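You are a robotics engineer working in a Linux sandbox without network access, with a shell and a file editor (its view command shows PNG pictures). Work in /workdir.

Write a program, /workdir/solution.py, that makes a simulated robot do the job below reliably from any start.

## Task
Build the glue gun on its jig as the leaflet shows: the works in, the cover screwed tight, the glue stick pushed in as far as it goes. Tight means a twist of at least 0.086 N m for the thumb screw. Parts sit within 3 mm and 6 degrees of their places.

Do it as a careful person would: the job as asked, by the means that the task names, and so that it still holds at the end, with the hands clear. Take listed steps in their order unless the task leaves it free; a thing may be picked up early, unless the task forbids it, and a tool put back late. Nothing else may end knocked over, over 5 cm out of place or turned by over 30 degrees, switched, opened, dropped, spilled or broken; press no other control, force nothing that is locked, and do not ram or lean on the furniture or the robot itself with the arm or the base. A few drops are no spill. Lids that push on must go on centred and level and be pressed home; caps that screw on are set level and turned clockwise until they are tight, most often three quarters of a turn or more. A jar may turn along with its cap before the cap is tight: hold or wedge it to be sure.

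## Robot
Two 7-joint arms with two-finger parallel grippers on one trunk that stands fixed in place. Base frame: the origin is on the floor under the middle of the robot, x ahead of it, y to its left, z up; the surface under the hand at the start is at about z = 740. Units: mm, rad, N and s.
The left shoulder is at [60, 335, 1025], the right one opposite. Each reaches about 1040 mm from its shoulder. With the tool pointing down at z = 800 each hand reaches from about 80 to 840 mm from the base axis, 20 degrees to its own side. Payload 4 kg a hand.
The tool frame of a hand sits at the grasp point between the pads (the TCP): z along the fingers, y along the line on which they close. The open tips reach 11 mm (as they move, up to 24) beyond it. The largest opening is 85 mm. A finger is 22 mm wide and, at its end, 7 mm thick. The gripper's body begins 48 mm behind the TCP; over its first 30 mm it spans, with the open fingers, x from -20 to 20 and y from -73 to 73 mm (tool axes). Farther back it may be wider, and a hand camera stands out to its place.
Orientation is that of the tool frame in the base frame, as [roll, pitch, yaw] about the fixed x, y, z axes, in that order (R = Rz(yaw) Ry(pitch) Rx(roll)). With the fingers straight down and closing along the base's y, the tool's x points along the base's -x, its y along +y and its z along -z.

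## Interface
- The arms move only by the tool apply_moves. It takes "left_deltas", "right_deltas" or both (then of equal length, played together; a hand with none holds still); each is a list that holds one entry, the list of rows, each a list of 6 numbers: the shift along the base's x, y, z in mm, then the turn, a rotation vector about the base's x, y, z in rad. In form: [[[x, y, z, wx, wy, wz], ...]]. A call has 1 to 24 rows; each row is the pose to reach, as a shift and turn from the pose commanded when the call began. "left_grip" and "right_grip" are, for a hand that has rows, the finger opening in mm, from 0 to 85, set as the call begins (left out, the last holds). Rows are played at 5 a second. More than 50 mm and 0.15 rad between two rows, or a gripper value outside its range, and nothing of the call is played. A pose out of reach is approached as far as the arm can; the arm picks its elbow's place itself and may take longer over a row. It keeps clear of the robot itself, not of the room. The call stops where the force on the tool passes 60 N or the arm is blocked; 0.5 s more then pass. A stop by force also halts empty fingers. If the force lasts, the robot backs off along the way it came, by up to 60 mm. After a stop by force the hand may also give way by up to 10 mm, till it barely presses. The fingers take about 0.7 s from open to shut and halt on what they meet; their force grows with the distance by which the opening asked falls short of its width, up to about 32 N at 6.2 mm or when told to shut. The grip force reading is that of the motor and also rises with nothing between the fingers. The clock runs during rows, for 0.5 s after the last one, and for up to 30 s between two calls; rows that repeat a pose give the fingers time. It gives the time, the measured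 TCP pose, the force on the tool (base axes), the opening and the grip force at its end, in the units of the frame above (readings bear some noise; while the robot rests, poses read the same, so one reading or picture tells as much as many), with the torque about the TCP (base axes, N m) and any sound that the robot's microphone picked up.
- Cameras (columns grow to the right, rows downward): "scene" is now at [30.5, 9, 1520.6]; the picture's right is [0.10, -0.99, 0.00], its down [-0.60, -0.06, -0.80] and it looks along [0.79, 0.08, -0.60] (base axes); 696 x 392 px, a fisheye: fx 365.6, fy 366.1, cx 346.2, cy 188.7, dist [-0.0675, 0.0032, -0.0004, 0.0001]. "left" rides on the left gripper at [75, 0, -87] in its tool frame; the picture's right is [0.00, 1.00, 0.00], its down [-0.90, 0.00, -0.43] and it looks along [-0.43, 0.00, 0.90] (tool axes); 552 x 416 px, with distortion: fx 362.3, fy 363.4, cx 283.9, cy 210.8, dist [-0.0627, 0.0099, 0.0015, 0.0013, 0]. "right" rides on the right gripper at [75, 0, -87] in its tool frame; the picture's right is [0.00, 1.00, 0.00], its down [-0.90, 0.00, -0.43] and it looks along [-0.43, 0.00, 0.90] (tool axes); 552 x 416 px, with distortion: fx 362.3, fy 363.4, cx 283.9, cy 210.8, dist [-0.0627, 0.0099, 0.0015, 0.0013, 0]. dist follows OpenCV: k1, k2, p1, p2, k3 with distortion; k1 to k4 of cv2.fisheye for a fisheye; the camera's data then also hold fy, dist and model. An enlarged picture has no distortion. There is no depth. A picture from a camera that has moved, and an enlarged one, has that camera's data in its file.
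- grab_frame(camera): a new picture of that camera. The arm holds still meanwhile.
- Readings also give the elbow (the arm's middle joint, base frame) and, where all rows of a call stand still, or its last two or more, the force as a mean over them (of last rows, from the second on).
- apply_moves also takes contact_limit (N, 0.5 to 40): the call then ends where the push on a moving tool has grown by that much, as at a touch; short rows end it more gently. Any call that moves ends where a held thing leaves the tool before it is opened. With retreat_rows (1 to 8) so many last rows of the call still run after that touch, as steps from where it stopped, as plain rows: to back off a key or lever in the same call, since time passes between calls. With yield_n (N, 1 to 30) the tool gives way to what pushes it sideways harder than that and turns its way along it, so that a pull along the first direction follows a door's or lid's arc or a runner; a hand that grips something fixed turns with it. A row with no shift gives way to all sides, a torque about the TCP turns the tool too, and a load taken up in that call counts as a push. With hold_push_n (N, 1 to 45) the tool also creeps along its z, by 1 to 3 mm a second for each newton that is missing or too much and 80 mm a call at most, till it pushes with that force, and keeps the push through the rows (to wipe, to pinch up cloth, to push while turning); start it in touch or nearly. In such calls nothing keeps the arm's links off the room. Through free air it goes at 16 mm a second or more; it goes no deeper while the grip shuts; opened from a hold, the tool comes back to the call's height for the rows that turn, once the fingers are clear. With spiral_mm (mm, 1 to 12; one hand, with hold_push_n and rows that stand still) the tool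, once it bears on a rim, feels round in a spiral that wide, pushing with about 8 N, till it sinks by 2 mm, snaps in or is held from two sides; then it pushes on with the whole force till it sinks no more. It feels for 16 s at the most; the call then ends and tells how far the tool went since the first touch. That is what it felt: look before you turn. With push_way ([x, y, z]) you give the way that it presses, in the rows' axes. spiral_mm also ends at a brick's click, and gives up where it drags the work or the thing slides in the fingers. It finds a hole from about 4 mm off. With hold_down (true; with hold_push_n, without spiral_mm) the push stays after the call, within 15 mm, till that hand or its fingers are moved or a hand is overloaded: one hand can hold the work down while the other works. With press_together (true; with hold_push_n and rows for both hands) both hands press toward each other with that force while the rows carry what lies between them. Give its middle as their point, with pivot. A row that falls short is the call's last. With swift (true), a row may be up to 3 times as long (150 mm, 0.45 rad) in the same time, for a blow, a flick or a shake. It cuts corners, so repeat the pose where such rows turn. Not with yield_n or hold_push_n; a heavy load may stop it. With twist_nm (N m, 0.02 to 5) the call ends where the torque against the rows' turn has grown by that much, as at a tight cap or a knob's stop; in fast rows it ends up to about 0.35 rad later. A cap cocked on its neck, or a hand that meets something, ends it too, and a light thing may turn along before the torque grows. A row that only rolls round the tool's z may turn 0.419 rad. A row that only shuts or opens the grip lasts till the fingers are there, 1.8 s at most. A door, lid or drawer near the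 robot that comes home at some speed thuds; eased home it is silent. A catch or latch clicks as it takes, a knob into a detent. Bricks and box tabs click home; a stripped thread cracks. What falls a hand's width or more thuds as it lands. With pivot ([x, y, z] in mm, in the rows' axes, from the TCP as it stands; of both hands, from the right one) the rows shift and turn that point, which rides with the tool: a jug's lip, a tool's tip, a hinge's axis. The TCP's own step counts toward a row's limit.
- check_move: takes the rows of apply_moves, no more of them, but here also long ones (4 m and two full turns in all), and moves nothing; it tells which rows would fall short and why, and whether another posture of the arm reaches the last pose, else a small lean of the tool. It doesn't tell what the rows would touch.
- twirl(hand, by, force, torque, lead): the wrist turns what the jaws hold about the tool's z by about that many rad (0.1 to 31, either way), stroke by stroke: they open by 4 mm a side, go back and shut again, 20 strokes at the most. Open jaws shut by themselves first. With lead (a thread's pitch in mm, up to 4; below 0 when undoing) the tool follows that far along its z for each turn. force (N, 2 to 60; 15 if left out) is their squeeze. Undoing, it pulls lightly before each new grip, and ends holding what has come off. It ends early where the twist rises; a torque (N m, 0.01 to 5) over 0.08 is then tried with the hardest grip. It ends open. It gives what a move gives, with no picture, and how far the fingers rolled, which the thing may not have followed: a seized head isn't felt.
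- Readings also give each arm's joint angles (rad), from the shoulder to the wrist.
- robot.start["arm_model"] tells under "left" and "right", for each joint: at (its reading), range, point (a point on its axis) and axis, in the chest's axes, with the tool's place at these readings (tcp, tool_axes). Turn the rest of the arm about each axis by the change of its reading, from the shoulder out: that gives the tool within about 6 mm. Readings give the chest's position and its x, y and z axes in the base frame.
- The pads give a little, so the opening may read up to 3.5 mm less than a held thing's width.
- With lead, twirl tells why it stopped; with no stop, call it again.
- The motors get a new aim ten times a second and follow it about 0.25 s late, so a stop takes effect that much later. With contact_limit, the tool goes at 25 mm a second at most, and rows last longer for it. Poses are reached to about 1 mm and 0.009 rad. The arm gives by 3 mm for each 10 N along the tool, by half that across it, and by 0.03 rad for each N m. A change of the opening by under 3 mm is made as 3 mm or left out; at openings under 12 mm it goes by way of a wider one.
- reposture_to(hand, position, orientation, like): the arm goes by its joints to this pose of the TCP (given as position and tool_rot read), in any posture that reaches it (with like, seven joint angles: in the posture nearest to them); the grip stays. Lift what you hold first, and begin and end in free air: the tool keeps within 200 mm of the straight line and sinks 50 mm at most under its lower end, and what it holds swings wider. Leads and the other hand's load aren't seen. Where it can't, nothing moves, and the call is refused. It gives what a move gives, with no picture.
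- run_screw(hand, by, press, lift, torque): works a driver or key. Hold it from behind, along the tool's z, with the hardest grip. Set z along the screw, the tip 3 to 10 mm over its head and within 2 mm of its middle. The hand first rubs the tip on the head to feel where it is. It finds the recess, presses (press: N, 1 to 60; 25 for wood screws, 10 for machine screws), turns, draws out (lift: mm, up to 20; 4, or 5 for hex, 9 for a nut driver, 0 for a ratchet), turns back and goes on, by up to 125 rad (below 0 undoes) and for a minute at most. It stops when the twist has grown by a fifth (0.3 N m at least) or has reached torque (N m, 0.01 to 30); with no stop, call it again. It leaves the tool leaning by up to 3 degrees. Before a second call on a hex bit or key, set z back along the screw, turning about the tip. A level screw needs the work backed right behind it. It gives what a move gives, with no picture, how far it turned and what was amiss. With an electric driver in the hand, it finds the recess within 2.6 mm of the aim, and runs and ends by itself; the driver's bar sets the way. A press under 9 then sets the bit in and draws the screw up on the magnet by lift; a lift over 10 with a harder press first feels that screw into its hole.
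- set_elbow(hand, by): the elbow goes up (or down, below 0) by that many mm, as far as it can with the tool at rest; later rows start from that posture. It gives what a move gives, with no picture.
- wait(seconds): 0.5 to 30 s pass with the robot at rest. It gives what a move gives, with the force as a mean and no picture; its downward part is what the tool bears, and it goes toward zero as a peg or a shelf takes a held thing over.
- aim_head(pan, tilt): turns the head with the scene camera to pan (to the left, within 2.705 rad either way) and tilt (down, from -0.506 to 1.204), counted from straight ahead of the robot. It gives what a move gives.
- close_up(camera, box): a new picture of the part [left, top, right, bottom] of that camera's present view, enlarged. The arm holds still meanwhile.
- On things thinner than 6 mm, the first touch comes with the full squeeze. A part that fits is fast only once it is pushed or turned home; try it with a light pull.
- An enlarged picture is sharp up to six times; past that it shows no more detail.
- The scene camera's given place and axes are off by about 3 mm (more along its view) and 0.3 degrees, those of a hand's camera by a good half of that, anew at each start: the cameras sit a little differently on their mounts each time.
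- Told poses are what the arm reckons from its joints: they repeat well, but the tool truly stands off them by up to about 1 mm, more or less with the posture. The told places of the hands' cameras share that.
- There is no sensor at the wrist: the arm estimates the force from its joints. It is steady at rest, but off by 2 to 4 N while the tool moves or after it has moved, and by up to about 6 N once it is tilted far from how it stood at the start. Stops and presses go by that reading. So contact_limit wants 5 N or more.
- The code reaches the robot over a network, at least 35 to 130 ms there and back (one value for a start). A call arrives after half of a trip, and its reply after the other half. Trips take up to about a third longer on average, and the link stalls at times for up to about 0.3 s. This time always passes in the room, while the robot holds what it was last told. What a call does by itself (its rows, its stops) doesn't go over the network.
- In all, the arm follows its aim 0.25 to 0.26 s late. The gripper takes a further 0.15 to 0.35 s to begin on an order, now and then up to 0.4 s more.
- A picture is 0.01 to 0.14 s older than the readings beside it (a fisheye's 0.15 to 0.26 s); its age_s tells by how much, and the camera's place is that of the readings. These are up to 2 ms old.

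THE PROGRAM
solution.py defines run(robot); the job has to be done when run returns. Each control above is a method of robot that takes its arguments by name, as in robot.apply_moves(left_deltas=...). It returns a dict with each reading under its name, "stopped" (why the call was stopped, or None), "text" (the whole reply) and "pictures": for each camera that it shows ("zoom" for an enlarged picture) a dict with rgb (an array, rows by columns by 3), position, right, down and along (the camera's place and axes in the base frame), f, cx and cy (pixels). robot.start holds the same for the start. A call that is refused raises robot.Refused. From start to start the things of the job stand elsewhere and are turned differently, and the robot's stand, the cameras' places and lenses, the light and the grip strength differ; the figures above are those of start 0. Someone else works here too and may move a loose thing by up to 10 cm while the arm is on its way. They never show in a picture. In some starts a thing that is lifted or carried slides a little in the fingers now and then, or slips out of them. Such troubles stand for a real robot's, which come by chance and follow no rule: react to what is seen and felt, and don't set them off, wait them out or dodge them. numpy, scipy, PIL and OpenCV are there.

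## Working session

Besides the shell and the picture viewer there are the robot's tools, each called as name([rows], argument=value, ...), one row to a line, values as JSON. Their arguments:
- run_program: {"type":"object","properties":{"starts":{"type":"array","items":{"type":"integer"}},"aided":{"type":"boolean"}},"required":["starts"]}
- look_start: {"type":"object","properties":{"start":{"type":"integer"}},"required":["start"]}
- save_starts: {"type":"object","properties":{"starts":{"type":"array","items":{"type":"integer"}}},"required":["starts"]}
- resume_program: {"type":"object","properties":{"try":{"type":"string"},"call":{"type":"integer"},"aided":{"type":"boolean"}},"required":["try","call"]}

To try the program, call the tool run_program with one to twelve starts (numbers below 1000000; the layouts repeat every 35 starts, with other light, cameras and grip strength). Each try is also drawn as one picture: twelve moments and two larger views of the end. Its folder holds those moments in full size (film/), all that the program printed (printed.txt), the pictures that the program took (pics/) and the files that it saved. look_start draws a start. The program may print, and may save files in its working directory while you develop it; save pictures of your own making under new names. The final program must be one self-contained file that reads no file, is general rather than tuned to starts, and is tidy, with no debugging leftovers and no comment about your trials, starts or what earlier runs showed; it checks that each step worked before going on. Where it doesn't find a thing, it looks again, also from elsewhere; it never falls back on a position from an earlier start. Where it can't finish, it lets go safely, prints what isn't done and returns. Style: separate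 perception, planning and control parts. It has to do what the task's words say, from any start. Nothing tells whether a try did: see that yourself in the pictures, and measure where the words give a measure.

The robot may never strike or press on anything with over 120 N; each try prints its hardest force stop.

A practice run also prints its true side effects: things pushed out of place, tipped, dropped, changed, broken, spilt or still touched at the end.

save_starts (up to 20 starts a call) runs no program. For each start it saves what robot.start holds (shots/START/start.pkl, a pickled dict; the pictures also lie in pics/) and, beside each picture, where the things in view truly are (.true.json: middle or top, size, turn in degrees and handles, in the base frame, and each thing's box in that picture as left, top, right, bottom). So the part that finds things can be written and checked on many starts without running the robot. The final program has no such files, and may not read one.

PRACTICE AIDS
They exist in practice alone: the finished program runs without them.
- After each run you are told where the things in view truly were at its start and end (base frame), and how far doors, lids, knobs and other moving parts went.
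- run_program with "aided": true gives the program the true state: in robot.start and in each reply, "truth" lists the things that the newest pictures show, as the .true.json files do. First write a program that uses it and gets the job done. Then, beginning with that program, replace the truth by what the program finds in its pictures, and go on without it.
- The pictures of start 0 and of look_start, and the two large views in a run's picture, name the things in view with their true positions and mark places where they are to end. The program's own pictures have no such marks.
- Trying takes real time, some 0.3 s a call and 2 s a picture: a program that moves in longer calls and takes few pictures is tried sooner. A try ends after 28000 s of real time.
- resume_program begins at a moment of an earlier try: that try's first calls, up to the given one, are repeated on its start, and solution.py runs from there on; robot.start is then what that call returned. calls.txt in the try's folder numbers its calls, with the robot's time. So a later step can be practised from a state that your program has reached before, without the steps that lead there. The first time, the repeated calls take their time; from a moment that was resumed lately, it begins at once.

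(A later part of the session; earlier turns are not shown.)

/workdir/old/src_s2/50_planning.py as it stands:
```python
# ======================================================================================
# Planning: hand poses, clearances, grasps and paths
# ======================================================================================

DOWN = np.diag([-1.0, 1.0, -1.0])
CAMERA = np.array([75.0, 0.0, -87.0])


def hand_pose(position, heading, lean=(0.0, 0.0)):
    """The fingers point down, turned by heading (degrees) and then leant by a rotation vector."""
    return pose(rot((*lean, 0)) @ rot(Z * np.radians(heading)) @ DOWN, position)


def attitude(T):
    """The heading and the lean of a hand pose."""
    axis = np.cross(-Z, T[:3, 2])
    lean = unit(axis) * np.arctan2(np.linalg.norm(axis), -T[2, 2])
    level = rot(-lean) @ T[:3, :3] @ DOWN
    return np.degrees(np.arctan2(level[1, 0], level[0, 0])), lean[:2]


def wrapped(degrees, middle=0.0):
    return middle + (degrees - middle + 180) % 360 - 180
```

```bash
cd /workdir && cat src/40_survey.py
```

```text
# ======================================================================================
# Perception: where the things are
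# ======================================================================================


class Thing:
    """One of the things of the job, and the pose in which it was last seen."""

    def __init__(self, name, kind):
        self.name, self.kind, self.shape = name, kind, kind.shape
        self.pose, self.sure, self.placed = None, False, False
        self.guesses = []

    @property
    def centre(self):
        return apply(self.pose, self.shape.centre)

    def overlaps(self, shape, T):
        """Whether a good part of the main body of the shape at T lies inside this thing."""
        body = shape.points[shape.owner[shape.edge] == 0]
        core = apply(inverse(self.pose) @ T, 0.6 * body[::3] + 0.4 * shape.solids[0].centre)
        return (np.min([s.distance(core) for s in self.shape.solids], axis=0) < 1).mean() > 0.25


class World:
    def __init__(self):
        self.things = {name: Thing(name, KINDS[name]) for name in KINDS if name != "screw"}
        self.screws = [Thing(f"screw {i + 1}", KINDS["screw"]) for i in range(len(BOSSES))]
        self.things.update({screw.name: screw for screw in self.screws})
        self.clutter = []

    def __getitem__(self, name):
        return self.things[name]

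    @property
    def uppermost(self):
        """The half of the gun that can be seen from above."""
        return self["cover" if self["cover"].placed else "housing"]

    @property
    def middle(self):
        """The middle of the work place."""
        jig = self["jig"].pose
        return np.array([620, 0, JIG_TOP]) if jig is None else apply(jig, JIG_MIDDLE)

    def in_reach(self, point):
        return 280 < point[0] < 900 and abs(point[1] - self.middle[1]) < 490

    def known(self, *left_out):
        return [t for t in self.things.values() if t.pose is not None and t not in left_out]

    def bodies(self, *left_out):
        return [(t.shape, t.pose) for t in self.known(*left_out)] + self.clutter

    def near(self, point, radius, *left_out):
        return [t for t in self.known(*left_out)
                if np.linalg.norm(apply(t.pose, t.shape.points) - point, axis=1).min() < radius]

    def taken(self, shape, T, *left_out):
        """Whether a small thing at T would lie inside another."""
        return any(t.overlaps(shape, T) for t in self.known(*left_out)
                   if t.name not in ("housing", "leaflet"))

    def move(self, thing, T):
        """Note a new pose of a thing; the housing and what is fitted to it move as one."""
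        change = T @ np.linalg.inv(thing.pose)
        together = [t for t in self.known() if t.placed]
        for t in together if thing.placed else [thing]:
            t.pose = change @ t.pose
        if thing.placed and max(gap(self["jig"].pose, self["housing"].pose)) > 3:
            self["jig"].pose = self["housing"].pose

    def blockers(self, thing, point):
        """What may hide a thing that lies at the point; whatever it stands on is sunk a little."""
        return [(t.shape, moved(t.pose, -0.8 * Z * (t.name in FIXTURES)), 0.0)
                for t in self.near(point, thing.shape.reach + 25, thing)]


class Relief:
    """How high things reach above each spot of the table, with a margin around them."""

    CORNER, CELL, CELLS = np.array([200, -650]), 0.5, (1400, 2600)

    def __init__(self, bodies, margin):
        solids = [(apply(T, s.corners), s.radius + margin) for shape, T in bodies for s in shape.solids
                  if shape is not KINDS["leaflet"].shape]
        ring = circle((0, 0, 0), Z, 2, 12)[:, :2]
        self.heights = np.full(self.CELLS[::-1], TABLE + margin, np.float32)
        for corners, radius in sorted(solids, key=lambda solid: solid[0][:, 2].max() + solid[1]):
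            grown = (corners[:, None, :2] + ring * radius).reshape(-1, 2)
            hull = cv2.convexHull(np.round((grown - self.CORNER) / self.CELL).astype(np.int32))
            cv2.fillConvexPoly(self.heights, hull, corners[:, 2].max() + radius)

    @classmethod
    def cells(cls, points):
        x, y = (np.clip((points[..., i] - cls.CORNER[i]) / cls.CELL + 0.5, 0, cls.CELLS[i] - 1)
                .astype(np.int32) for i in (0, 1))
        return y * cls.CELLS[0] + x

    def under(self, points):
        return self.heights.take(self.cells(points))

    def settled(self, kind, T, eye):
        """The pose at which a thing that looks like T from the eye lies on something."""
        ray = apply(T, kind.shape.centre) - eye
        for floor in (COVER_TOP + JIG_TOP, *FLOORS):
            T = moved(T, ray * (floor - kind.shape.base(T)) / ray[2])
            borne = abs(self.under(apply(T, kind.shape.points)) - floor) < 2
            if borne.mean() > 2.5 / max(kind.shape.reach, 20):
                break
        return T


def find_large(thing, floor, spots, span, rivals, world, wide, look):
    """Find a large thing within span of the spots but off its rivals, and measure it enlarged."""
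    kind, best, results = thing.kind, [], []
    shunned = [t.centre for t in world.known() if t.name in rivals]
    found = [(score, T) for spot in spots
             for score, T in match(kind, [wide], spot, span, [floor], attitudes(kind, wide.cell))
             if all(np.linalg.norm(apply(T, kind.shape.centre) - point) > 90 for point in shunned)]
    for score, T in sorted(found, key=lambda item: -item[0]):
        if score > 0.6 * max(item[0] for item in found) and all(max(gap(T, P)) > 20 for P in best):
            best.append(T)
    for T in best[:3] + thing.guesses[:1]:
        centre = apply(T, kind.shape.centre)
        view, others = look(centre, 1.15 * kind.shape.reach), world.blockers(thing, centre)
        T, ray = refine(kind, T, [view], 12, 3, 4, others), centre - view.eye
        results.append((evidence(kind.shape, T, [view], others)[1],
                        moved(T, ray * (floor - kind.shape.bottom(T)) / ray[2])))
    thing.guesses = [T for length, T in sorted(results, key=lambda item: -item[0]) if length > 0]
    thing.pose = next(iter(thing.guesses), None)


def find_fixtures(world, wide, look):
    """Find the housing on its jig, the cover, the boards and the leaflet."""
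    cues = Cues(wide, wide.cast(wide.middle, TABLE), 4.0)

    def search(name, floor, rivals, spots=None, span=40):
        if world[name].pose is None:
            if spots is None:
                spots = [spot for _, spot in cues.spots(KINDS[name], floor) if world.in_reach(spot)]
            find_large(world[name], floor, spots, span, rivals, world, cues, look)

    search("housing", JIG_TOP, ["cover"])
    if world["jig"].pose is None:
        world["jig"].pose = world["housing"].pose
    everywhere = np.array(list(itertools.product((460, 700), range(-480, 481, 240), [BOARD_TOP])))
    search("cover", BOARD_TOP, ["housing"], everywhere, 124)
    search("right board", TABLE, ["jig", "left board"])
    search("left board", TABLE, ["jig", "right board"])
    search("leaflet", TABLE, [], [world.middle + (260, 0, 100)], 160)


def find_clutter(world, wide):
    """Mounds that stand for the large things on the table that are no part of the job."""
    cell, mounds = 5.0, []
    points = np.stack(np.meshgrid(np.arange(330, 950, cell), np.arange(-700, 700, cell), TABLE), -1)[:, :, 0]
    covered = colour_maps(wide.sample(wide.light, points))["table"] < 0.3
    known = [(t.shape, t.pose, 8.0) for t in world.known()]
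    covered &= wide.sees(points.reshape(-1, 3), known).reshape(covered.shape)
    depth = cell * cv2.distanceTransform(covered.astype(np.uint8), cv2.DIST_L2, 5)
    for least, rim, height in ((35, 35, 50), (45, 20, 125)):
        count, labels = cv2.connectedComponents((depth > least).astype(np.uint8))
        for k in range(1, count):
            grown = (points[labels == k][:, None] + circle((0, 0, 0), Z, 2 * rim, 8)).reshape(-1, 3)[:, :2]
            mound = prism(grown[ConvexHull(grown).vertices], TABLE, TABLE + height, "table")
            mounds.append((Shape([mound], (), 1000), np.eye(4)))
    return mounds


def sightings(world, parts, views):
    """Scored poses of whatever looks like one of the parts, by its colours and then its edges."""
    bodies, found = world.bodies(*parts), []
    relief = Relief(bodies, 0.0)
    hiding = [(t.shape, t.pose, -1.0) for t in world.known(*parts)
              if t.name in ("leaflet", "cover", "housing")]
    cues = [Cues(view, view.cast(view.size / 2, BOARD_TOP), 1.2, bodies) for view in views]
    for kind, count in Counter(part.kind for part in parts).items():
        likely = [(9.0, apply(world["right board"].pose, CRADLE))] * (kind.name == "stick")
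        spots = [(response, spot, c) for c in cues
                 for response, spot in c.spots(kind, BOARD_TOP) + likely
                 if world.in_reach(spot) and relief.under(spot) < CRUISE - 25
                 and c.view.frames(spot) and c.view is min(views, key=lambda v: v.off_centre(spot))]
        for _, spot, c in sorted(spots, key=lambda item: -item[0])[:4 + 3 * count]:
            span = 8 + 0.5 * kind.shape.reach
            for _, T in match(kind, [c], spot, span, [BOARD_TOP], attitudes(kind, c.cell))[:2]:
                T = relief.settled(kind, T, c.view.eye)
                T = fit(kind.shape, T, [c.view], (2, 2, 0.01, 1e-4, 1e-4, 0.1), (2, 1.5, 1, 1))
                if world.in_reach(apply(T, kind.shape.centre)):
                    found.append((c.votes(kind.shape, T, hiding).item(), kind, T))
    return [item for item in found if item[0] > 0.5 * item[1].shape.reach]


def find_parts(world, parts, batches):
    """Give each of the parts its likeliest poses in batches of views; no two share a place."""
    found = [item for views in batches for item in sightings(world, parts, views)]
    for part in parts:
        part.pose, part.sure, part.guesses = None, False, []
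    for score, kind, T in sorted(found, key=lambda item: -item[0]):
        if not world.taken(kind.shape, T):
            wanted = [part for part in parts if part.kind is kind]
            for part in [part for part in wanted if part.pose is None][:1] or wanted:
                if all(gap(T, P)[0] > 12 for P in part.guesses):
                    part.guesses.append(T)
                    part.pose = part.guesses[0]
    find_parts.found = found


def colour_share(shape, T, cues, others):
    """The share of a shape's outline that has its colour on the inside."""
    shares = []
    for c in cues:
        trace = Trace(c.view, shape, T, others)
        inside = np.round(c.place(trace.points - 1.5 * trace.side)).astype(int) + c.BORDER
        tints = np.array([c.layer(s.colour) for s in shape.solids])[trace.owner]
        shares.extend(c.maps[tints, inside[:, 1], inside[:, 0]][trace.outline])
    return np.mean(shares) if shares else 0.0


def flattened(kind, T):
    """The pose near T in which a part could rest on a flat top."""
    ups = np.array([(T @ S)[:3, :3] @ rest[2, :3] for S in kind.symmetries for rest in kind.rests])
    centre = apply(T, kind.shape.centre)
    return shift(*centre) @ tipped(ups[ups[:, 2].argmax()], Z) @ shift(*-centre) @ T


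def seatings(world, part):
    """The poses near a part's last one in which the gun holds it: on a pin, in a hole or a bore."""
    poses = []
    if part.name == "trigger":
        poses = [seat_of("trigger") @ turn(Z, angle) @ part.kind.rests[0] for angle in range(-28, 29, 4)]
    elif part.name == "stick" and world["cover"].placed:
        poses = [stick_at(STICK_HOME + out) for out in range(0, 100, 7)]
    elif part.kind.name == "screw" and world["cover"].placed:
        poses = [screw_at(boss, rise) for boss in BOSSES for rise in (0, 1.5, 3, THREAD, 7, 9.5)]
    poses = [world["housing"].pose @ T for T in poses]
    return [T for T in poses
            if np.linalg.norm(apply(T, part.shape.centre) - part.centre) < 12 + part.shape.reach]


def measure_part(world, part, views):
    """The pose of a part that lies near its last one, however it is turned; None if it is gone.

    Of the poses that explain the pictures about equally well, a seated one, a flat one and the
    one in which the part was left are preferred; one that leans on nothing is unlikely.
    """
    kind, shape, spot = part.kind, part.shape, part.centre
    around, others = world.near(spot, 70, part), world.blockers(part, spot)
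    known = [(t.shape, t.pose) for t in around if t.placed or t.name in FIXTURES]
    span, bottom, results = 13 + shape.reach / 5, shape.bottom(part.pose), []
    relief = Relief([(t.shape, t.pose) for t in around], 1.5)

    def note(T, odds, seated=False):
        share, length = evidence(shape, T, views, others)
        distance, angle = gap(kind.nearest(T, part.pose), part.pose)
        expected = seated or part.sure and distance < 4 and angle < 25
        results.append(((length + 10) * odds * (1 + 0.2 * expected), share, expected, T))

    def consider(T, flat, reaches=FAR_REACHES if shape.reach > 25 else NEAR_REACHES):
        T = fit(shape, T, views, (3, 3, 3, *[1e-3 if flat else 0.15] * 2, 0.15), reaches, others, 0.4)
        note(T, 1.12 if flat else 1.0 if np.ptp(relief.under(apply(T, shape.points))) > 2 else 0.8)

    for seat in seatings(world, part):
        T = fit(shape, seat, views, (max(0.2, shape.reach / 25 - 1), 0.2, 0.5, 0.004, 0.004, 0.04),
                (FAR_REACHES if shape.reach > 60 else NEAR_REACHES), others, 0.4,
                world["housing"].pose[:3, :3])
        note(T, 1.25, True)
    shut_in = results and part.name in WORKS and world["cover"].placed
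    for leaning in (False, True):
        cell = np.clip(shape.reach / 24, 0.8, 1.6) * (1.5 if leaning else 1)
        cues = [Cues(view, spot, cell, known) for view in views]
        if shut_in:
            break
        floors = np.arange(max(TABLE - 3, bottom - 0.8 * span), bottom + 0.8 * span, cell)
        found = match(kind, cues, spot, span, floors, attitudes(kind, cell, leaning),
                      () if leaning else others)
        for T in [T for _, T in found] + [flattened(kind, part.pose)] * (not leaning):
            consider(T, not leaning)
        for *_, T in sorted(results, key=lambda result: -result[0])[:2]:
            consider(T, False)
            consider(flattened(kind, results[-1][-1]), True, NEAR_REACHES[-3:])
        if max(results, key=lambda result: result[0])[1] > 0.6 or shape.reach > 60:
            break
        spot, span, bottom = apply(found[0][1], shape.centre), 9, shape.bottom(found[0][1])
    _, share, expected, T = max(results, key=lambda result: result[0])
    glossy = kind.name == "cover" or kind.name == "screw" and world.uppermost in around
    colour = max(colour_share(shape, T, cues, others), 0.38 * glossy) + 0.2 * expected
    part.quality = share, colour, leaning
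    taken = shape.reach < 60 and not expected and world.taken(shape, T, part)
    there = share > 0.3 and colour > 0.25 and share + colour > 0.85
    return kind.rolled(T) if there and not taken else None


def lying_flat(world, part):
    """The part's pose set flat on the floor under it, if that is how it lies."""
    T = flattened(part.kind, part.pose)
    under = Relief(world.bodies(part), 0.0).under(apply(T, part.shape.points))
    drop = min([floor - part.shape.base(T) for floor in FLOORS if (abs(under - floor) < 1).any()],
               key=abs, default=np.inf)
    level = gap(T, part.pose)[1] < max(1.0, 40 / part.shape.reach)
    return moved(T, drop * Z) if level and abs(drop) < 2.6 else None


def remeasure_around(world, part, views):
    """Correct the poses of the loose things near a part from views of it."""
    for thing in world.near(part.centre, part.shape.reach + 30, part):
        if not thing.placed and thing.name not in ("jig", "housing", "leaflet"):
            others = world.blockers(thing, part.centre)
            T = fit(thing.shape, thing.pose, views, (2, 2, 0.5, 0.002, 0.002, 2 / thing.shape.reach),
                    FAR_REACHES, others, 0.4)
            share, length = evidence(thing.shape, T, views, others)
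            if share > 0.45 and length > max(15, evidence(thing.shape, thing.pose, views, others)[1]):
                thing.pose = T


def measure_held(part, hand, view, doubt):
    """The pose of a part that the hand holds; it may have turned or slid between the pads."""
    shape, pads = part.shape, apply(hand, (0, 0, tip_depth(0) - 6))
    lever = max(shape.reach / 20, 1)

    def best(starts, spread):
        poses = [fit(shape, T, [view], spread, NEAR_REACHES, axes=hand[:3, :3]) for T in starts]
        return max([(*evidence(shape, T, [view]), T) for T in poses], key=lambda result: result[1])

    swivels = (0, 4, -4, 8, -8) if part.name == "trigger" else (0,)
    firm = best([part.pose @ turn(Z, angle) for angle in swivels],
                (0.8, 0.8, 0.4, 0.02 / lever, 0.03 / lever, 0.03))
    starts, poor = [firm[2]], firm[0] < (0.7 if doubt else 0.52)
    upright = unit(np.cross(hand[:3, 1], pads - view.eye))
    for distance, angle in itertools.product(range(-9, 10, 3), (-18, 0, 18)) if poor else ():
        swung = shift(*pads) @ turn(hand[:3, 1], angle / lever) @ shift(*-pads) @ firm[2]
        starts.append(moved(swung, distance * upright))
    slid = best(starts, (3, 0.8, 3, 0.02 / lever, 0.15 / lever, 0.03))
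    part.quality = firm[:2], slid[:2]
    return slid[2] if slid[0] > max(0.45, firm[0] + 0.1) and slid[1] > 1.2 * firm[1] + 4 else firm[2]


def remeasure_anchor(world, anchor, point, views):
    """Correct the pose of a flat thing of known height from views of the place at a point.

    The views are then corrected in turn; returns by how much they were raised.
    """
    shape, height = anchor.shape, anchor.pose[2, 3]
    others = [(t.shape, t.pose, 0.5) for t in world.near(point, 110, anchor)
              if t.shape.bottom(t.pose) > shape.bottom(anchor.pose) + 1 and t.name != "leaflet"]

    def rated(T):
        return (*evidence(shape, T, views, others), T)

    def fitted(offset, reaches):
        return rated(fit(shape, moved(anchor.pose, offset), views, (1, 1, 1, 0.001, 0.001, 0.01),
                         reaches, others, 0.4 * (len(views) - 1)))

    def better(old, *new):
        return max([old] + [item for item in new if item[0] > old[0] + 0.03], key=lambda r: r[1])

    best = fitted(0 * Z, NEAR_REACHES)
    if best[0] < 0.75:
        best = better(best, *(fitted(offset, NEAR_REACHES[2:]) for offset in circle(0 * Z, Z, 4, 6)))
    if best[0] < 0.55:
        best = better(best, rated(refine(anchor.kind, anchor.pose, views, 6, 1.5, 1, others)))
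    if best[0] < 0.45 and len(views) > 1:
        far = rated(refine(anchor.kind, anchor.pose, views, 45, 9, 1, others))
        best = better(best, far) if far[0] > 0.5 and far[1] > 120 else best
    share, length, T = best
    anchor.quality = share, length
    if share < 0.3:
        return 0.0
    world.move(anchor, moved(levelled(T), Z * (height - T[2, 3])))
    for view in views:
        seen = fit(shape, T, [view], (0.4, 0.4, 0.2, 1e-4, 1e-4, 0.002), (0.6, 0.4, 0.3), others)
        view.pose = anchor.pose @ inverse(seen) @ view.pose
    return height - T[2, 3]


def knurl_phase(view, top):
    """How the 18 lobes of a screw's head stand, as a complex number; top is its upper middle."""
    angle = np.linspace(0, 2 * np.pi, 360, endpoint=False)
    ring = np.c_[np.cos(angle), np.sin(angle), 0 * angle]
    points = np.array([top + radius * ring - depth * Z
                       for radius, depth in ((7.2, 0), (7.6, 0.4), (7.9, 1), (7.9, 3), (7.9, 5))])
    tone = np.log(view.sample(view.light, points) + 0.01)
    tone -= gaussian_filter1d(tone, 12, axis=1, mode="wrap")
    return np.einsum("rac,a->rc", tone, np.exp(18j * angle)).ravel() / len(angle)


def alike(first, second):
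    """1 if the lobes stand the same in two pictures, -1 if they have turned by half a lobe."""
    return np.vdot(first, second).real / (np.linalg.norm(first) * np.linalg.norm(second) + 1e-12)
```

```bash
cd /workdir && cat src/50_planning.py
```

```text
# ======================================================================================
# Planning: postures, clearances, grasps, transfers and routes
# ======================================================================================

DOWN = np.diag([-1.0, 1.0, -1.0])
CAMERA = np.array([75.0, 0.0, -87.0])
SIGNS = {"left": 1, "right": -1}
SHOULDER = np.array([60.0, 330.0, 1025.0])
UPPER_ARM, FOREARM, WRIST, LONGEST = 420.8, 314.4, 309.5, 722.0
CRUISE, ELBOW_ROOM, CROSSING = 812.0, 700.0, 310.0


def hand_pose(position, heading, lean=(0.0, 0.0)):
    """The fingers point down, turned by heading (degrees) and then leant by a rotation vector."""
    return pose(rot((*lean, 0)) @ rot(Z * np.radians(heading)) @ DOWN, position)


def attitude(T):
    """The heading and the lean of a hand pose."""
    lean = rot_vector(tipped(-Z, T[:3, 2])[:3, :3])
    level = rot(-lean) @ T[:3, :3] @ DOWN
    return np.degrees(np.arctan2(level[1, 0], level[0, 0])), lean[:2]


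def arm_line(side, poses):
    """The vectors from the shoulder to the wrist."""
    return poses[..., :3, 3] - WRIST * poses[..., :3, 2] - SHOULDER * (1, SIGNS[side], 1)


def elbow_circle(line):
    """The middle and the radius of the circle on which the elbow may lie, from the shoulder."""
    stretch = np.linalg.norm(line, axis=-1, keepdims=True)
    along = (UPPER_ARM ** 2 - FOREARM ** 2 + stretch ** 2) / (2 * stretch)
    return along * unit(line), np.sqrt(np.maximum(UPPER_ARM ** 2 - along ** 2, 1))


def posture(side, poses):
    """The arm's stretch and the wrist's roll, bend and twist (degrees) at hand poses."""
    line = arm_line(side, poses)
    ahead, (middle, radius) = unit(line), elbow_circle(line)
    up = unit(Z - ahead * ahead[..., 2:])
    swivel = np.radians(25)
    aside = np.cos(swivel) * up + np.sin(swivel) * SIGNS[side] * np.cross(up, ahead)
    forearm = unit(line - middle - radius * aside)
    x, y, z = np.einsum("...ij,...i->j...", poses[..., :3, :3], forearm)
    hinges = unit(np.cross(aside, ahead)) * unit(np.cross(forearm, poses[..., :3, 2]))
    angles = np.arctan2(y, x), np.arccos(z.clip(-1, 1)), np.arccos(hinges.sum(-1).clip(-1, 1))
    return np.linalg.norm(line, axis=-1), *np.degrees(angles)


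def sprawl(side, poses):
    """How far to its own side of the robot's middle the elbow or the wrist may get."""
    line = arm_line(side, poses) * (1, SIGNS[side], 1)
    middle, radius = elbow_circle(line)
    elbow = middle[..., 1] + radius[..., 0] * np.sqrt(1 - unit(line)[..., 1] ** 2)
    return SHOULDER[1] + np.maximum(elbow, line[..., 1])


def skin(boxes, spacing, length):
    """Points on the front of boxes and on the foremost length of their sides."""
    points = []
    for xs, ys, zs in boxes:
        zs = max(zs[0], zs[1] - length), zs[1]
        ticks = [np.linspace(a, b, int(np.ceil((b - a) / spacing)) + 1) for a, b in (xs, ys, zs)]
        x, y, z = np.meshgrid(*ticks)
        outer = np.isin(x, xs) | (z == zs[1]) | (np.isin(y, ys) & (z == zs[0]))
        points.append(np.c_[x[outer], y[outer], z[outer]])
    return np.vstack(points)


@lru_cache(maxsize=None)
def hand_skin(width, opening):
    """Points on the finger tips, and on the rest of the hand."""
    boxes = finger_boxes(width, opening)
    return (np.vstack([skin(boxes[:2], 2.8, 14), skin(boxes[2:6], 4.0, 8)]),
            np.vstack([skin(boxes[6:], 14, 14), skin(BODY_BOXES[:3], 24, 48),
                       skin(BODY_BOXES[3:], 55, 110)]))


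class Ground:
    """What the arms must keep clear of: the things on the table, and the room beside it."""

    def __init__(self, world, *left_out):
        leaflet, self.middle = world["leaflet"].pose, world.middle
        self.sheet = None if leaflet is None else leaflet @ turn(Y, LEAFLET_LEAN) @ shift(-4)
        self.reliefs = [Relief(world.bodies(*left_out), margin) for margin in (0.3, 1.5, 4.0, 8.0)]

    def strain(self, side, poses):
        """What it costs the arm to hold the hand poses: infinite beyond its range."""
        stretch, roll, bend, twist = posture(side, poses)
        aside = sprawl(side, poses) - SIGNS[side] * self.middle[1]
        over, cost = SIGNS[side] * (self.middle[1] - poses[..., 1, 3]), 0.0
        for value, easy, limit in ((stretch, 690, LONGEST), (-stretch, -380, -280),
                                   (abs(roll), 135, 163), (bend, 95, 108), (-bend, -40, -25),
                                   (twist, 85, 115), (aside, ELBOW_ROOM - 40, ELBOW_ROOM),
                                   (over, CROSSING - 70, CROSSING)):
            share = np.maximum(value - easy, 0) / (limit - easy)
            cost = cost + np.where(share > 1, np.inf, 3 * share ** 2)
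        return cost

    def leeway(self, points):
        """How far the last axis of points stays in front of the leaflet."""
        if self.sheet is None:
            return np.full(points.shape[:-2], np.inf)
        return ((self.sheet[:3, 3] - points) @ self.sheet[:3, 0]).min(-1)

    def headroom(self, points):
        """How far the last axis of points stays above the height for travel."""
        return (points[..., 2] - np.maximum(CRUISE, self.reliefs[-1].under(points) + 8)).min(-1)

    def cramp(self, poses, width, opening):
        """What it costs that the hand comes near things: infinite where it would touch them."""
        cost = np.zeros(len(poses))
        for outline, prices in zip(hand_skin(width, opening),
                                   ((np.inf, 5.0, 0.8, 0.2), (np.inf, np.inf, 6.0, 2.0))):
            for first in range(0, len(poses), 1000):
                points = apply_all(poses[first:first + 1000], outline)
                cells, part = Relief.cells(points), cost[first:first + 1000]
                for relief, price in zip(self.reliefs, prices):
                    part[(points[..., 2] < relief.heights.take(cells)).any(1)] += price
                leeway = self.leeway(points)
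                part += np.where(leeway < 6, np.inf, np.interp(leeway, (6, 22), (4, 0)))
        return cost


def backed(poses, distance):
    """Hand poses drawn back as steeply as can be without moving across the pads."""
    pads = poses[..., :3, 1]
    result = poses.copy()
    result[..., :3, 3] += distance * unit(Z - pads * pads[..., 2:])
    return result


Grasps = namedtuple("Grasps", "poses widths costs")


@lru_cache(maxsize=None)
def grasps_of(kind):
    """The hand poses, in a part's frame, that hold it; those on a small patch cost more."""
    poses, widths, costs = [], [], []
    ticks = np.array(list(itertools.product(np.linspace(-1, 1, 13), [0], np.linspace(-1, 1, 13))))
    for grip, angle in itertools.product(kind.grips, range(0, 360, 5)):
        frame = grip.frame @ turn(Y, angle)
        patch = apply(turn(Y, -angle), ticks * (grip.patch[0], 0, grip.patch[1]))
        body = apply(inverse(frame), kind.shape.points)
        wide = body[abs(body[:, 1]) > grip.width / 2 + 0.5]
        for bite, aside in itertools.product((3, 4.5, 6, 8, 11, 14), (0, 3.5, -3.5, 7, -7, 10, -10)):
            tip = patch[:, 2].min() + bite
            held = patch[(patch[:, 2] <= tip) & (abs(patch[:, 0] - aside) <= 11)]
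            if len(held) < 12 or tip - held[:, 2].min() < 2.5 or tip - body[:, 2].min() > 55:
                continue
            if ((wide[:, 2] < tip + 0.8) & (abs(wide[:, 0] - aside) < 11.8)).any():
                continue
            spread = np.linalg.norm(held.std(0))
            inset = min(tip - held[:, 2].mean(), 11 - abs(held[:, 0].mean() - aside))
            for flip in (0, 180):
                poses.append(frame @ shift(aside, 0, tip - tip_depth(grip.width)) @ turn(Z, flip))
                widths.append(grip.width)
                costs.append((3 / spread) ** 2 + (2.5 / inset) ** 2 + abs(aside) / 14)
    poses = np.array(poses)
    fingerprint = (kind.symmetries[:, None] @ poses * np.log(np.arange(2, 18)).reshape(4, 4))
    distinct = np.unique(fingerprint.sum((2, 3)).min(0).round(5), return_index=True)[1]
    return Grasps(poses[distinct], np.array(widths)[distinct], np.array(costs)[distinct])


def opening_for(width, tight):
    """How wide the fingers open around a part."""
    return max(width + (3.5 if tight else 7), 12.5)


def aversion(poses, failures):
    """What it costs that hand poses are like ones that have failed."""
    like = np.c_[np.full((4, 3), 0.3), [25] * 4]
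    return sum(12 * (abs(poses - failed) < like).all((-2, -1)) for failed in failures)


def holding_costs(kind, stations, ground, tight, shunned):
    """The cost, by arm, symmetry and grasp, of holding a part at all of the stations."""
    grasps = grasps_of(kind)
    total = np.zeros((len(SIGNS), len(kind.symmetries), len(grasps.poses)), np.float32)
    for T in stations:
        poses = (T @ kind.symmetries)[:, None] @ grasps.poses
        tilt = np.degrees(np.arccos(np.clip(-poses[..., 2, 2], -1, 1)))
        slant = np.degrees(np.arcsin(np.clip(abs(poses[..., 2, 1]), 0, 1)))
        total += np.where((tilt < 57) & (slant < 46),
                          (tilt / (22 if tight else 40)) ** 2 + (slant / 18) ** 2, np.inf)
        for side, costs in zip(SIGNS, total):
            left = np.isfinite(costs)
            costs[left] += ground.strain(side, shift(z=20) @ poses[left])
            costs += aversion(poses, shunned[side])
        for width in np.unique(grasps.widths):
            left = np.isfinite(total).any(0) & (grasps.widths == width)
            opening = opening_for(width, tight)
            total[:, left] += ground.cramp(poses[left], width, opening)
            left &= np.isfinite(total).any(0) & (slant > 8)
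            total[:, left] += ground.cramp(backed(poses[left], 8), width, opening) / 2
    return total


# A place: poses that a held part must reach, the thing they are tied to, the arms that may serve.
Place = namedtuple("Place", "poses anchor sides", defaults=[None, tuple(SIGNS)])
# The part lies at start; the hand holds it by grasp (in its frame) and takes it to end.
Transfer = namedtuple("Transfer", "side width opening grasp start end anchor final cost")


def plan_transfer(kind, T, goal, stages, ground, busy_side, shunned, tight=False):
    """The first move on the best way to a goal, which may lead over stages for a new grip."""
    grasps, detour = grasps_of(kind), 9.0
    take = holding_costs(kind, [T], ground, tight, shunned)
    first = take.min(1) + grasps.costs + np.array([[1.0 * (side != busy_side)] for side in SIGNS])
    places, tables, onward = [goal], [holding_costs(kind, goal.poses, ground, True, shunned)], [0.0]
    tables[0][[side not in goal.sides for side in SIGNS]] = np.inf
    if (first + tables[0].min(1)).min() > 1.6 * detour:
        places += stages
        tables += [holding_costs(kind, stage.poses, ground, False, shunned) for stage in stages]
        held = np.array([table.min(1) for table in tables])
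        steps = np.array([(held + grasps.costs + row).min((1, 2)) for row in held]) + detour
        onward = np.r_[0, np.full(len(stages), np.inf)]
        for _ in range(4):
            onward = np.minimum(onward, (steps + onward).min(1))
    totals = np.array([first + table.min(1) + rest for table, rest in zip(tables, onward)])
    if not np.isfinite(totals.min()):
        return None if tight else plan_transfer(kind, T, goal, stages, ground, busy_side, shunned, True)
    end, arm, g = np.unravel_index(totals.argmin(), totals.shape)
    return Transfer(list(SIGNS)[arm], grasps.widths[g], opening_for(grasps.widths[g], tight), grasps.poses[g],
                    T @ kind.symmetries[take[arm, :, g].argmin()],
                    places[end].poses[0] @ kind.symmetries[tables[end][arm, :, g].argmin()],
                    places[end].anchor, end == 0, totals.min())


def plan_scoop(part, ground, busy_side, shunned):
    """A rough grip across a part that no proper one reaches, wherever the fingers fit beside it."""
    points, middle = apply(part.pose, part.shape.points), apply(part.pose, part.shape.solids[0].centre)
    best = None
    for heading, tilt in itertools.product(range(0, 360, 10), (0, 15, -15, 30, -30)):
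        T = hand_pose(middle, heading) @ turn(Y, tilt)
        x, y, _ = apply(inverse(T), points).T
        y = y[abs(x) < 19]
        width = 2 * np.ceil(np.ptp(y) / 2)
        if width < 75:
            poses = np.array([T @ shift(aside, (y.min() + y.max()) / 2, bite - tip_depth(width))
                              for aside in (0, 3.5, -3.5, 7, -7) for bite in (6, 4, 2)])
            costs = ground.cramp(poses, width, width + 4) + np.tile([0, 1, 3], 5)
            costs += np.repeat([0, 1, 1, 3, 3], 3) + (tilt / 20) ** 2 + width / 10
            for side in SIGNS:
                cost = (costs + ground.strain(side, shift(z=20) @ poses) + (side != busy_side)
                        + aversion(poses, shunned[side]))
                if cost.min() < (best.cost if best else np.inf):
                    grasp = inverse(part.pose) @ poses[cost.argmin()]
                    best = Transfer(side, width, width + 4, grasp, part.pose, None, None, False,
                                    cost.min())
    return best


def free_spot(world, part):
    """A bare spot of the table that both hands reach, well away from its edge."""
    spots = np.array(list(itertools.product((370, 410, 450), range(-200, 201, 50), [TABLE])))
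    taken = np.vstack([apply(T, shape.points) for shape, T in world.bodies(part)])
    room = np.linalg.norm(spots[:, None, :2] - taken[:, :2], axis=2).min(1)
    drawback = abs(spots - (450, 0, 0)) @ (0.3, 0.1, 0)
    return spots[np.argmax(np.minimum(room, 60 + part.shape.reach) - drawback)]


def plan_rest(world, part, side, in_hand, width):
    """The pose in which a held part can be set down on a free spot without turning it over."""
    ground, spot, yaws = Ground(world, part), free_spot(world, part), np.arange(-180, 180, 15)
    poses = np.array([part.kind.resting(shift(*spot) @ turn(Z, yaw) @ moved(part.pose, -part.centre),
                                        TABLE) for yaw in yaws])
    hands = shift(z=15) @ poses @ inverse(in_hand)
    cost = np.minimum(ground.cramp(hands, width, width + 15), 30) + ground.strain(side, hands)
    return poses[np.argmin(cost + abs(yaws) / 90)]


def stages_for(world, part):
    """Places at which a part can be set down and gripped anew."""
    kind, spot, poses = part.kind, free_spot(world, part), []
    for rest, yaw in itertools.product(kind.rests, range(0, 360, 45)):
        T = shift(*spot) @ turn(Z, yaw) @ rest @ shift(*-kind.shape.centre)
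        T = kind.resting(T, TABLE)
        if kind.shape.base(T) < TABLE + 3 and all(gap(kind.nearest(T, P), P)[1] > 5 for P in poses):
            poses.append(T)
    stages = [Place([T]) for T in poses]
    if kind.name == "screw":
        board = world["right board"]
        holes = [board.pose @ shift(x, y, RACK_TOP + HEAD / 2 + LET_GO) for x, y in RACK_HOLES]
        stages += [Place([T], board) for T in holes if not world.near(T[:3, 3], 12, board, part)]
    return stages


def plan_press(point, ground, sides, shunned_way=0 * Z):
    """The arm and the hand pose with which the shut finger tips reach a point from above.

    The first of the sides is preferred, and so is a hand that keeps out of the shunned way.
    """
    pads, poses, options = pad_shape(0).corners, [], []
    for heading, tilt in itertools.product(range(0, 360, 10), (0, 12, -12, 24, -24)):
        T = hand_pose((0, 0, 0), heading) @ turn(Y, tilt)
        tips = apply(T, pads)
        poses.append(moved(T, point - tips[tips[:, 2] < tips[:, 2].min() + 0.01].mean(0)))
    poses = np.array(poses)
    intrusion = ((apply_all(poses, hand_skin(0, 0)[1]) - point) @ shunned_way).max(1)
    for rank, side in enumerate(sides):
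        cost = ground.strain(side, poses) + ground.cramp(moved(poses, 2 * Z), 0, 0)
        cost += 40 * (1 + poses[:, 2, 2]) + intrusion / 8
        options.append((cost.min() + 2 * rank, side, poses[cost.argmin()]))
    return min(options, key=lambda option: option[0])[1:]


class Search:
    """Where an opening may lie, as odds over level offsets; each miss rules some of them out.

    A picture tells least along its line of sight, so the search reaches farthest that way.
    """

    def __init__(self, sight, play):
        self.spots, aims = (np.array(list(itertools.product(ticks, ticks, [0])))
                            for ticks in (np.arange(-5, 5.1, 0.25), np.arange(-4, 4.1)))
        self.aims, self.play, along = list(aims), play, unit(sight * (1, 1, 0))
        self.odds = (1 + (self.spots @ along / 3) ** 2
                     + (self.spots @ np.cross(Z, along) / 2) ** 2) ** -3

    def around(self, offset, radius):
        return expit((radius - np.linalg.norm(self.spots - offset, axis=1)) / 0.15)

    def next_aim(self):
        return self.aims.pop(np.argmax([self.odds @ self.around(a, self.play) for a in self.aims]))

    def missed(self, offset, caught):
        close = self.around(offset, self.play + 0.8)
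        self.odds *= 1.05 - self.around(offset, self.play)
        self.odds *= 0.08 + close if caught else 1.25 - close


# The hand turns a screw about its upright axis through sweep degrees, beginning at the pose first.
Strokes = namedtuple("Strokes", "side first sweep tilt")


def plan_strokes(point, ground, busy_side):
    """The best way to turn the head of the screw that sits in the cover at a point."""
    pads, step, best, most = pad_shape(16).corners, 5, None, 0.0
    for side, tilt in itertools.product(SIGNS, (0, 10, -10, 19, -19, 28, -28, 36, -36)):
        T = hand_pose((0, 0, 0), 0) @ turn(Y, tilt)
        T = moved(T, -apply(T, (-4 * np.sign(tilt), 0, tip_depth(16) - 5)))
        T = moved(T, Z * (2 - apply(T, pads)[:, 2].min()))
        poses = np.array([shift(*point) @ turn(Z, -angle) @ T for angle in range(0, 360, step)])
        cost = np.tile(ground.strain(side, poses) + np.where(ground.cramp(poses, 16, 25) < 12, 0, np.inf), 2)
        for count in range(7, 36):
            worst = sliding_window_view(cost, count).max(1)
            sweep = step * (count - 1)
            merit = (sweep / (sweep + 90) * (1 if tilt else 1.5)
                     / (1 + worst.min() / 8 + abs(tilt) / 100 + 0.1 * (side != busy_side)))
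            if merit > most:
                best, most = Strokes(side, poses[worst.argmin() % len(poses)], sweep, tilt), merit
    return best


def plan_view(side, start, point, distance, eyes, ground):
    """A hand pose near start that shows the point from another side than the earlier eyes do."""
    outward = np.cross(unit(arm_line(side, hand_pose(point, 0)) * (1, 1, 0)), Z)[:2]
    poses = []
    for heading, lean, angle in itertools.product(range(0, 360, 15), np.radians([-15, 0, 15, 30]),
                                                  np.radians([18, 28, 38])):
        T = hand_pose((0, 0, 0), heading, lean * outward)
        sight = CAMERA + distance * np.array([-np.sin(angle), 0, np.cos(angle)])
        poses.append(moved(T, point - apply(T, sight)))
    poses = np.array(poses)
    rays = unit(poses[:, :3, :3] @ CAMERA + poses[:, :3, 3] - point)
    points = apply_all(poses, np.vstack(hand_skin(85, 85)))
    cost = ground.strain(side, poses) + ((np.degrees(np.arccos(rays[:, 2])) - 30) / 12) ** 2
    cost += abs(posture(side, poses)[1] - posture(side, start)[1]) / 90 + 8 * (1 + poses[:, 2, 2])
    for eye in eyes:
        apart = np.degrees(np.arccos(np.clip(rays @ unit(eye - point), -1, 1)))
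        cost += (np.maximum(42 - apart, 0) / 10) ** 2
    cost[(ground.headroom(points) < -6) | (ground.leeway(points) < 20)] = np.inf
    return poses[cost.argmin()], cost.min()


def line(start, goal, step):
    """Evenly spaced poses on the straight way to the goal."""
    way = difference(goal, start)
    count = int(np.ceil(max(np.linalg.norm(way[:3]) / step, np.linalg.norm(way[3:]) / 0.135, 0.1)))
    return [nudged(start, way * (i + 1) / count) for i in range(count)]


def swing(side, roll, start, goal):
    """Poses from start to goal, turning whichever way keeps the wrist's roll in its range."""
    ends = [np.r_[T[:3, 3], np.hstack(attitude(T))] for T in (start, goal)]
    options = []
    for extra in (0, 360, -360):
        change = ends[1] - ends[0]
        change[3] = wrapped(change[3]) + extra
        angle = abs(np.radians(change[3])) + np.linalg.norm(change[4:])
        count = int(np.ceil(max(np.linalg.norm(change[:3]) / 42, angle / 0.13, 0.1)))
        states = ends[0] + change * np.linspace(0, 1, count + 1)[:, None]
        poses = np.array([hand_pose(s[:3], s[3], s[4:]) for s in states])
        rolls = np.unwrap(np.r_[roll, posture(side, poses)[1]], period=360)
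        options.append((max(abs(rolls[-1]), 180) + 0.1 * abs(change[3]), poses))
    return min(options, key=lambda option: option[0])[1]


def plan_route(side, roll, start, goal, outline, ground):
    """Poses that lead up, across and down; outline has points of the hand and of its load."""
    def cleared(T):
        T = moved(T, Z * max(0, -ground.headroom(apply(T, outline))))
        T = moved(T, -X * max(0, 15 - ground.leeway(apply(T, outline))))
        reach = arm_line(side, T)
        return moved(T, -unit(reach * (1, 1, 0)) * max(0, np.linalg.norm(reach) - LONGEST))

    corners = [start, *map(cleared, swing(side, roll, cleared(start), cleared(goal))), goal]
    return [T for A, B in zip(corners, corners[1:]) if max(gap(A, B)) > 1e-3
            for T in line(A, B, 48)] + [goal]
```

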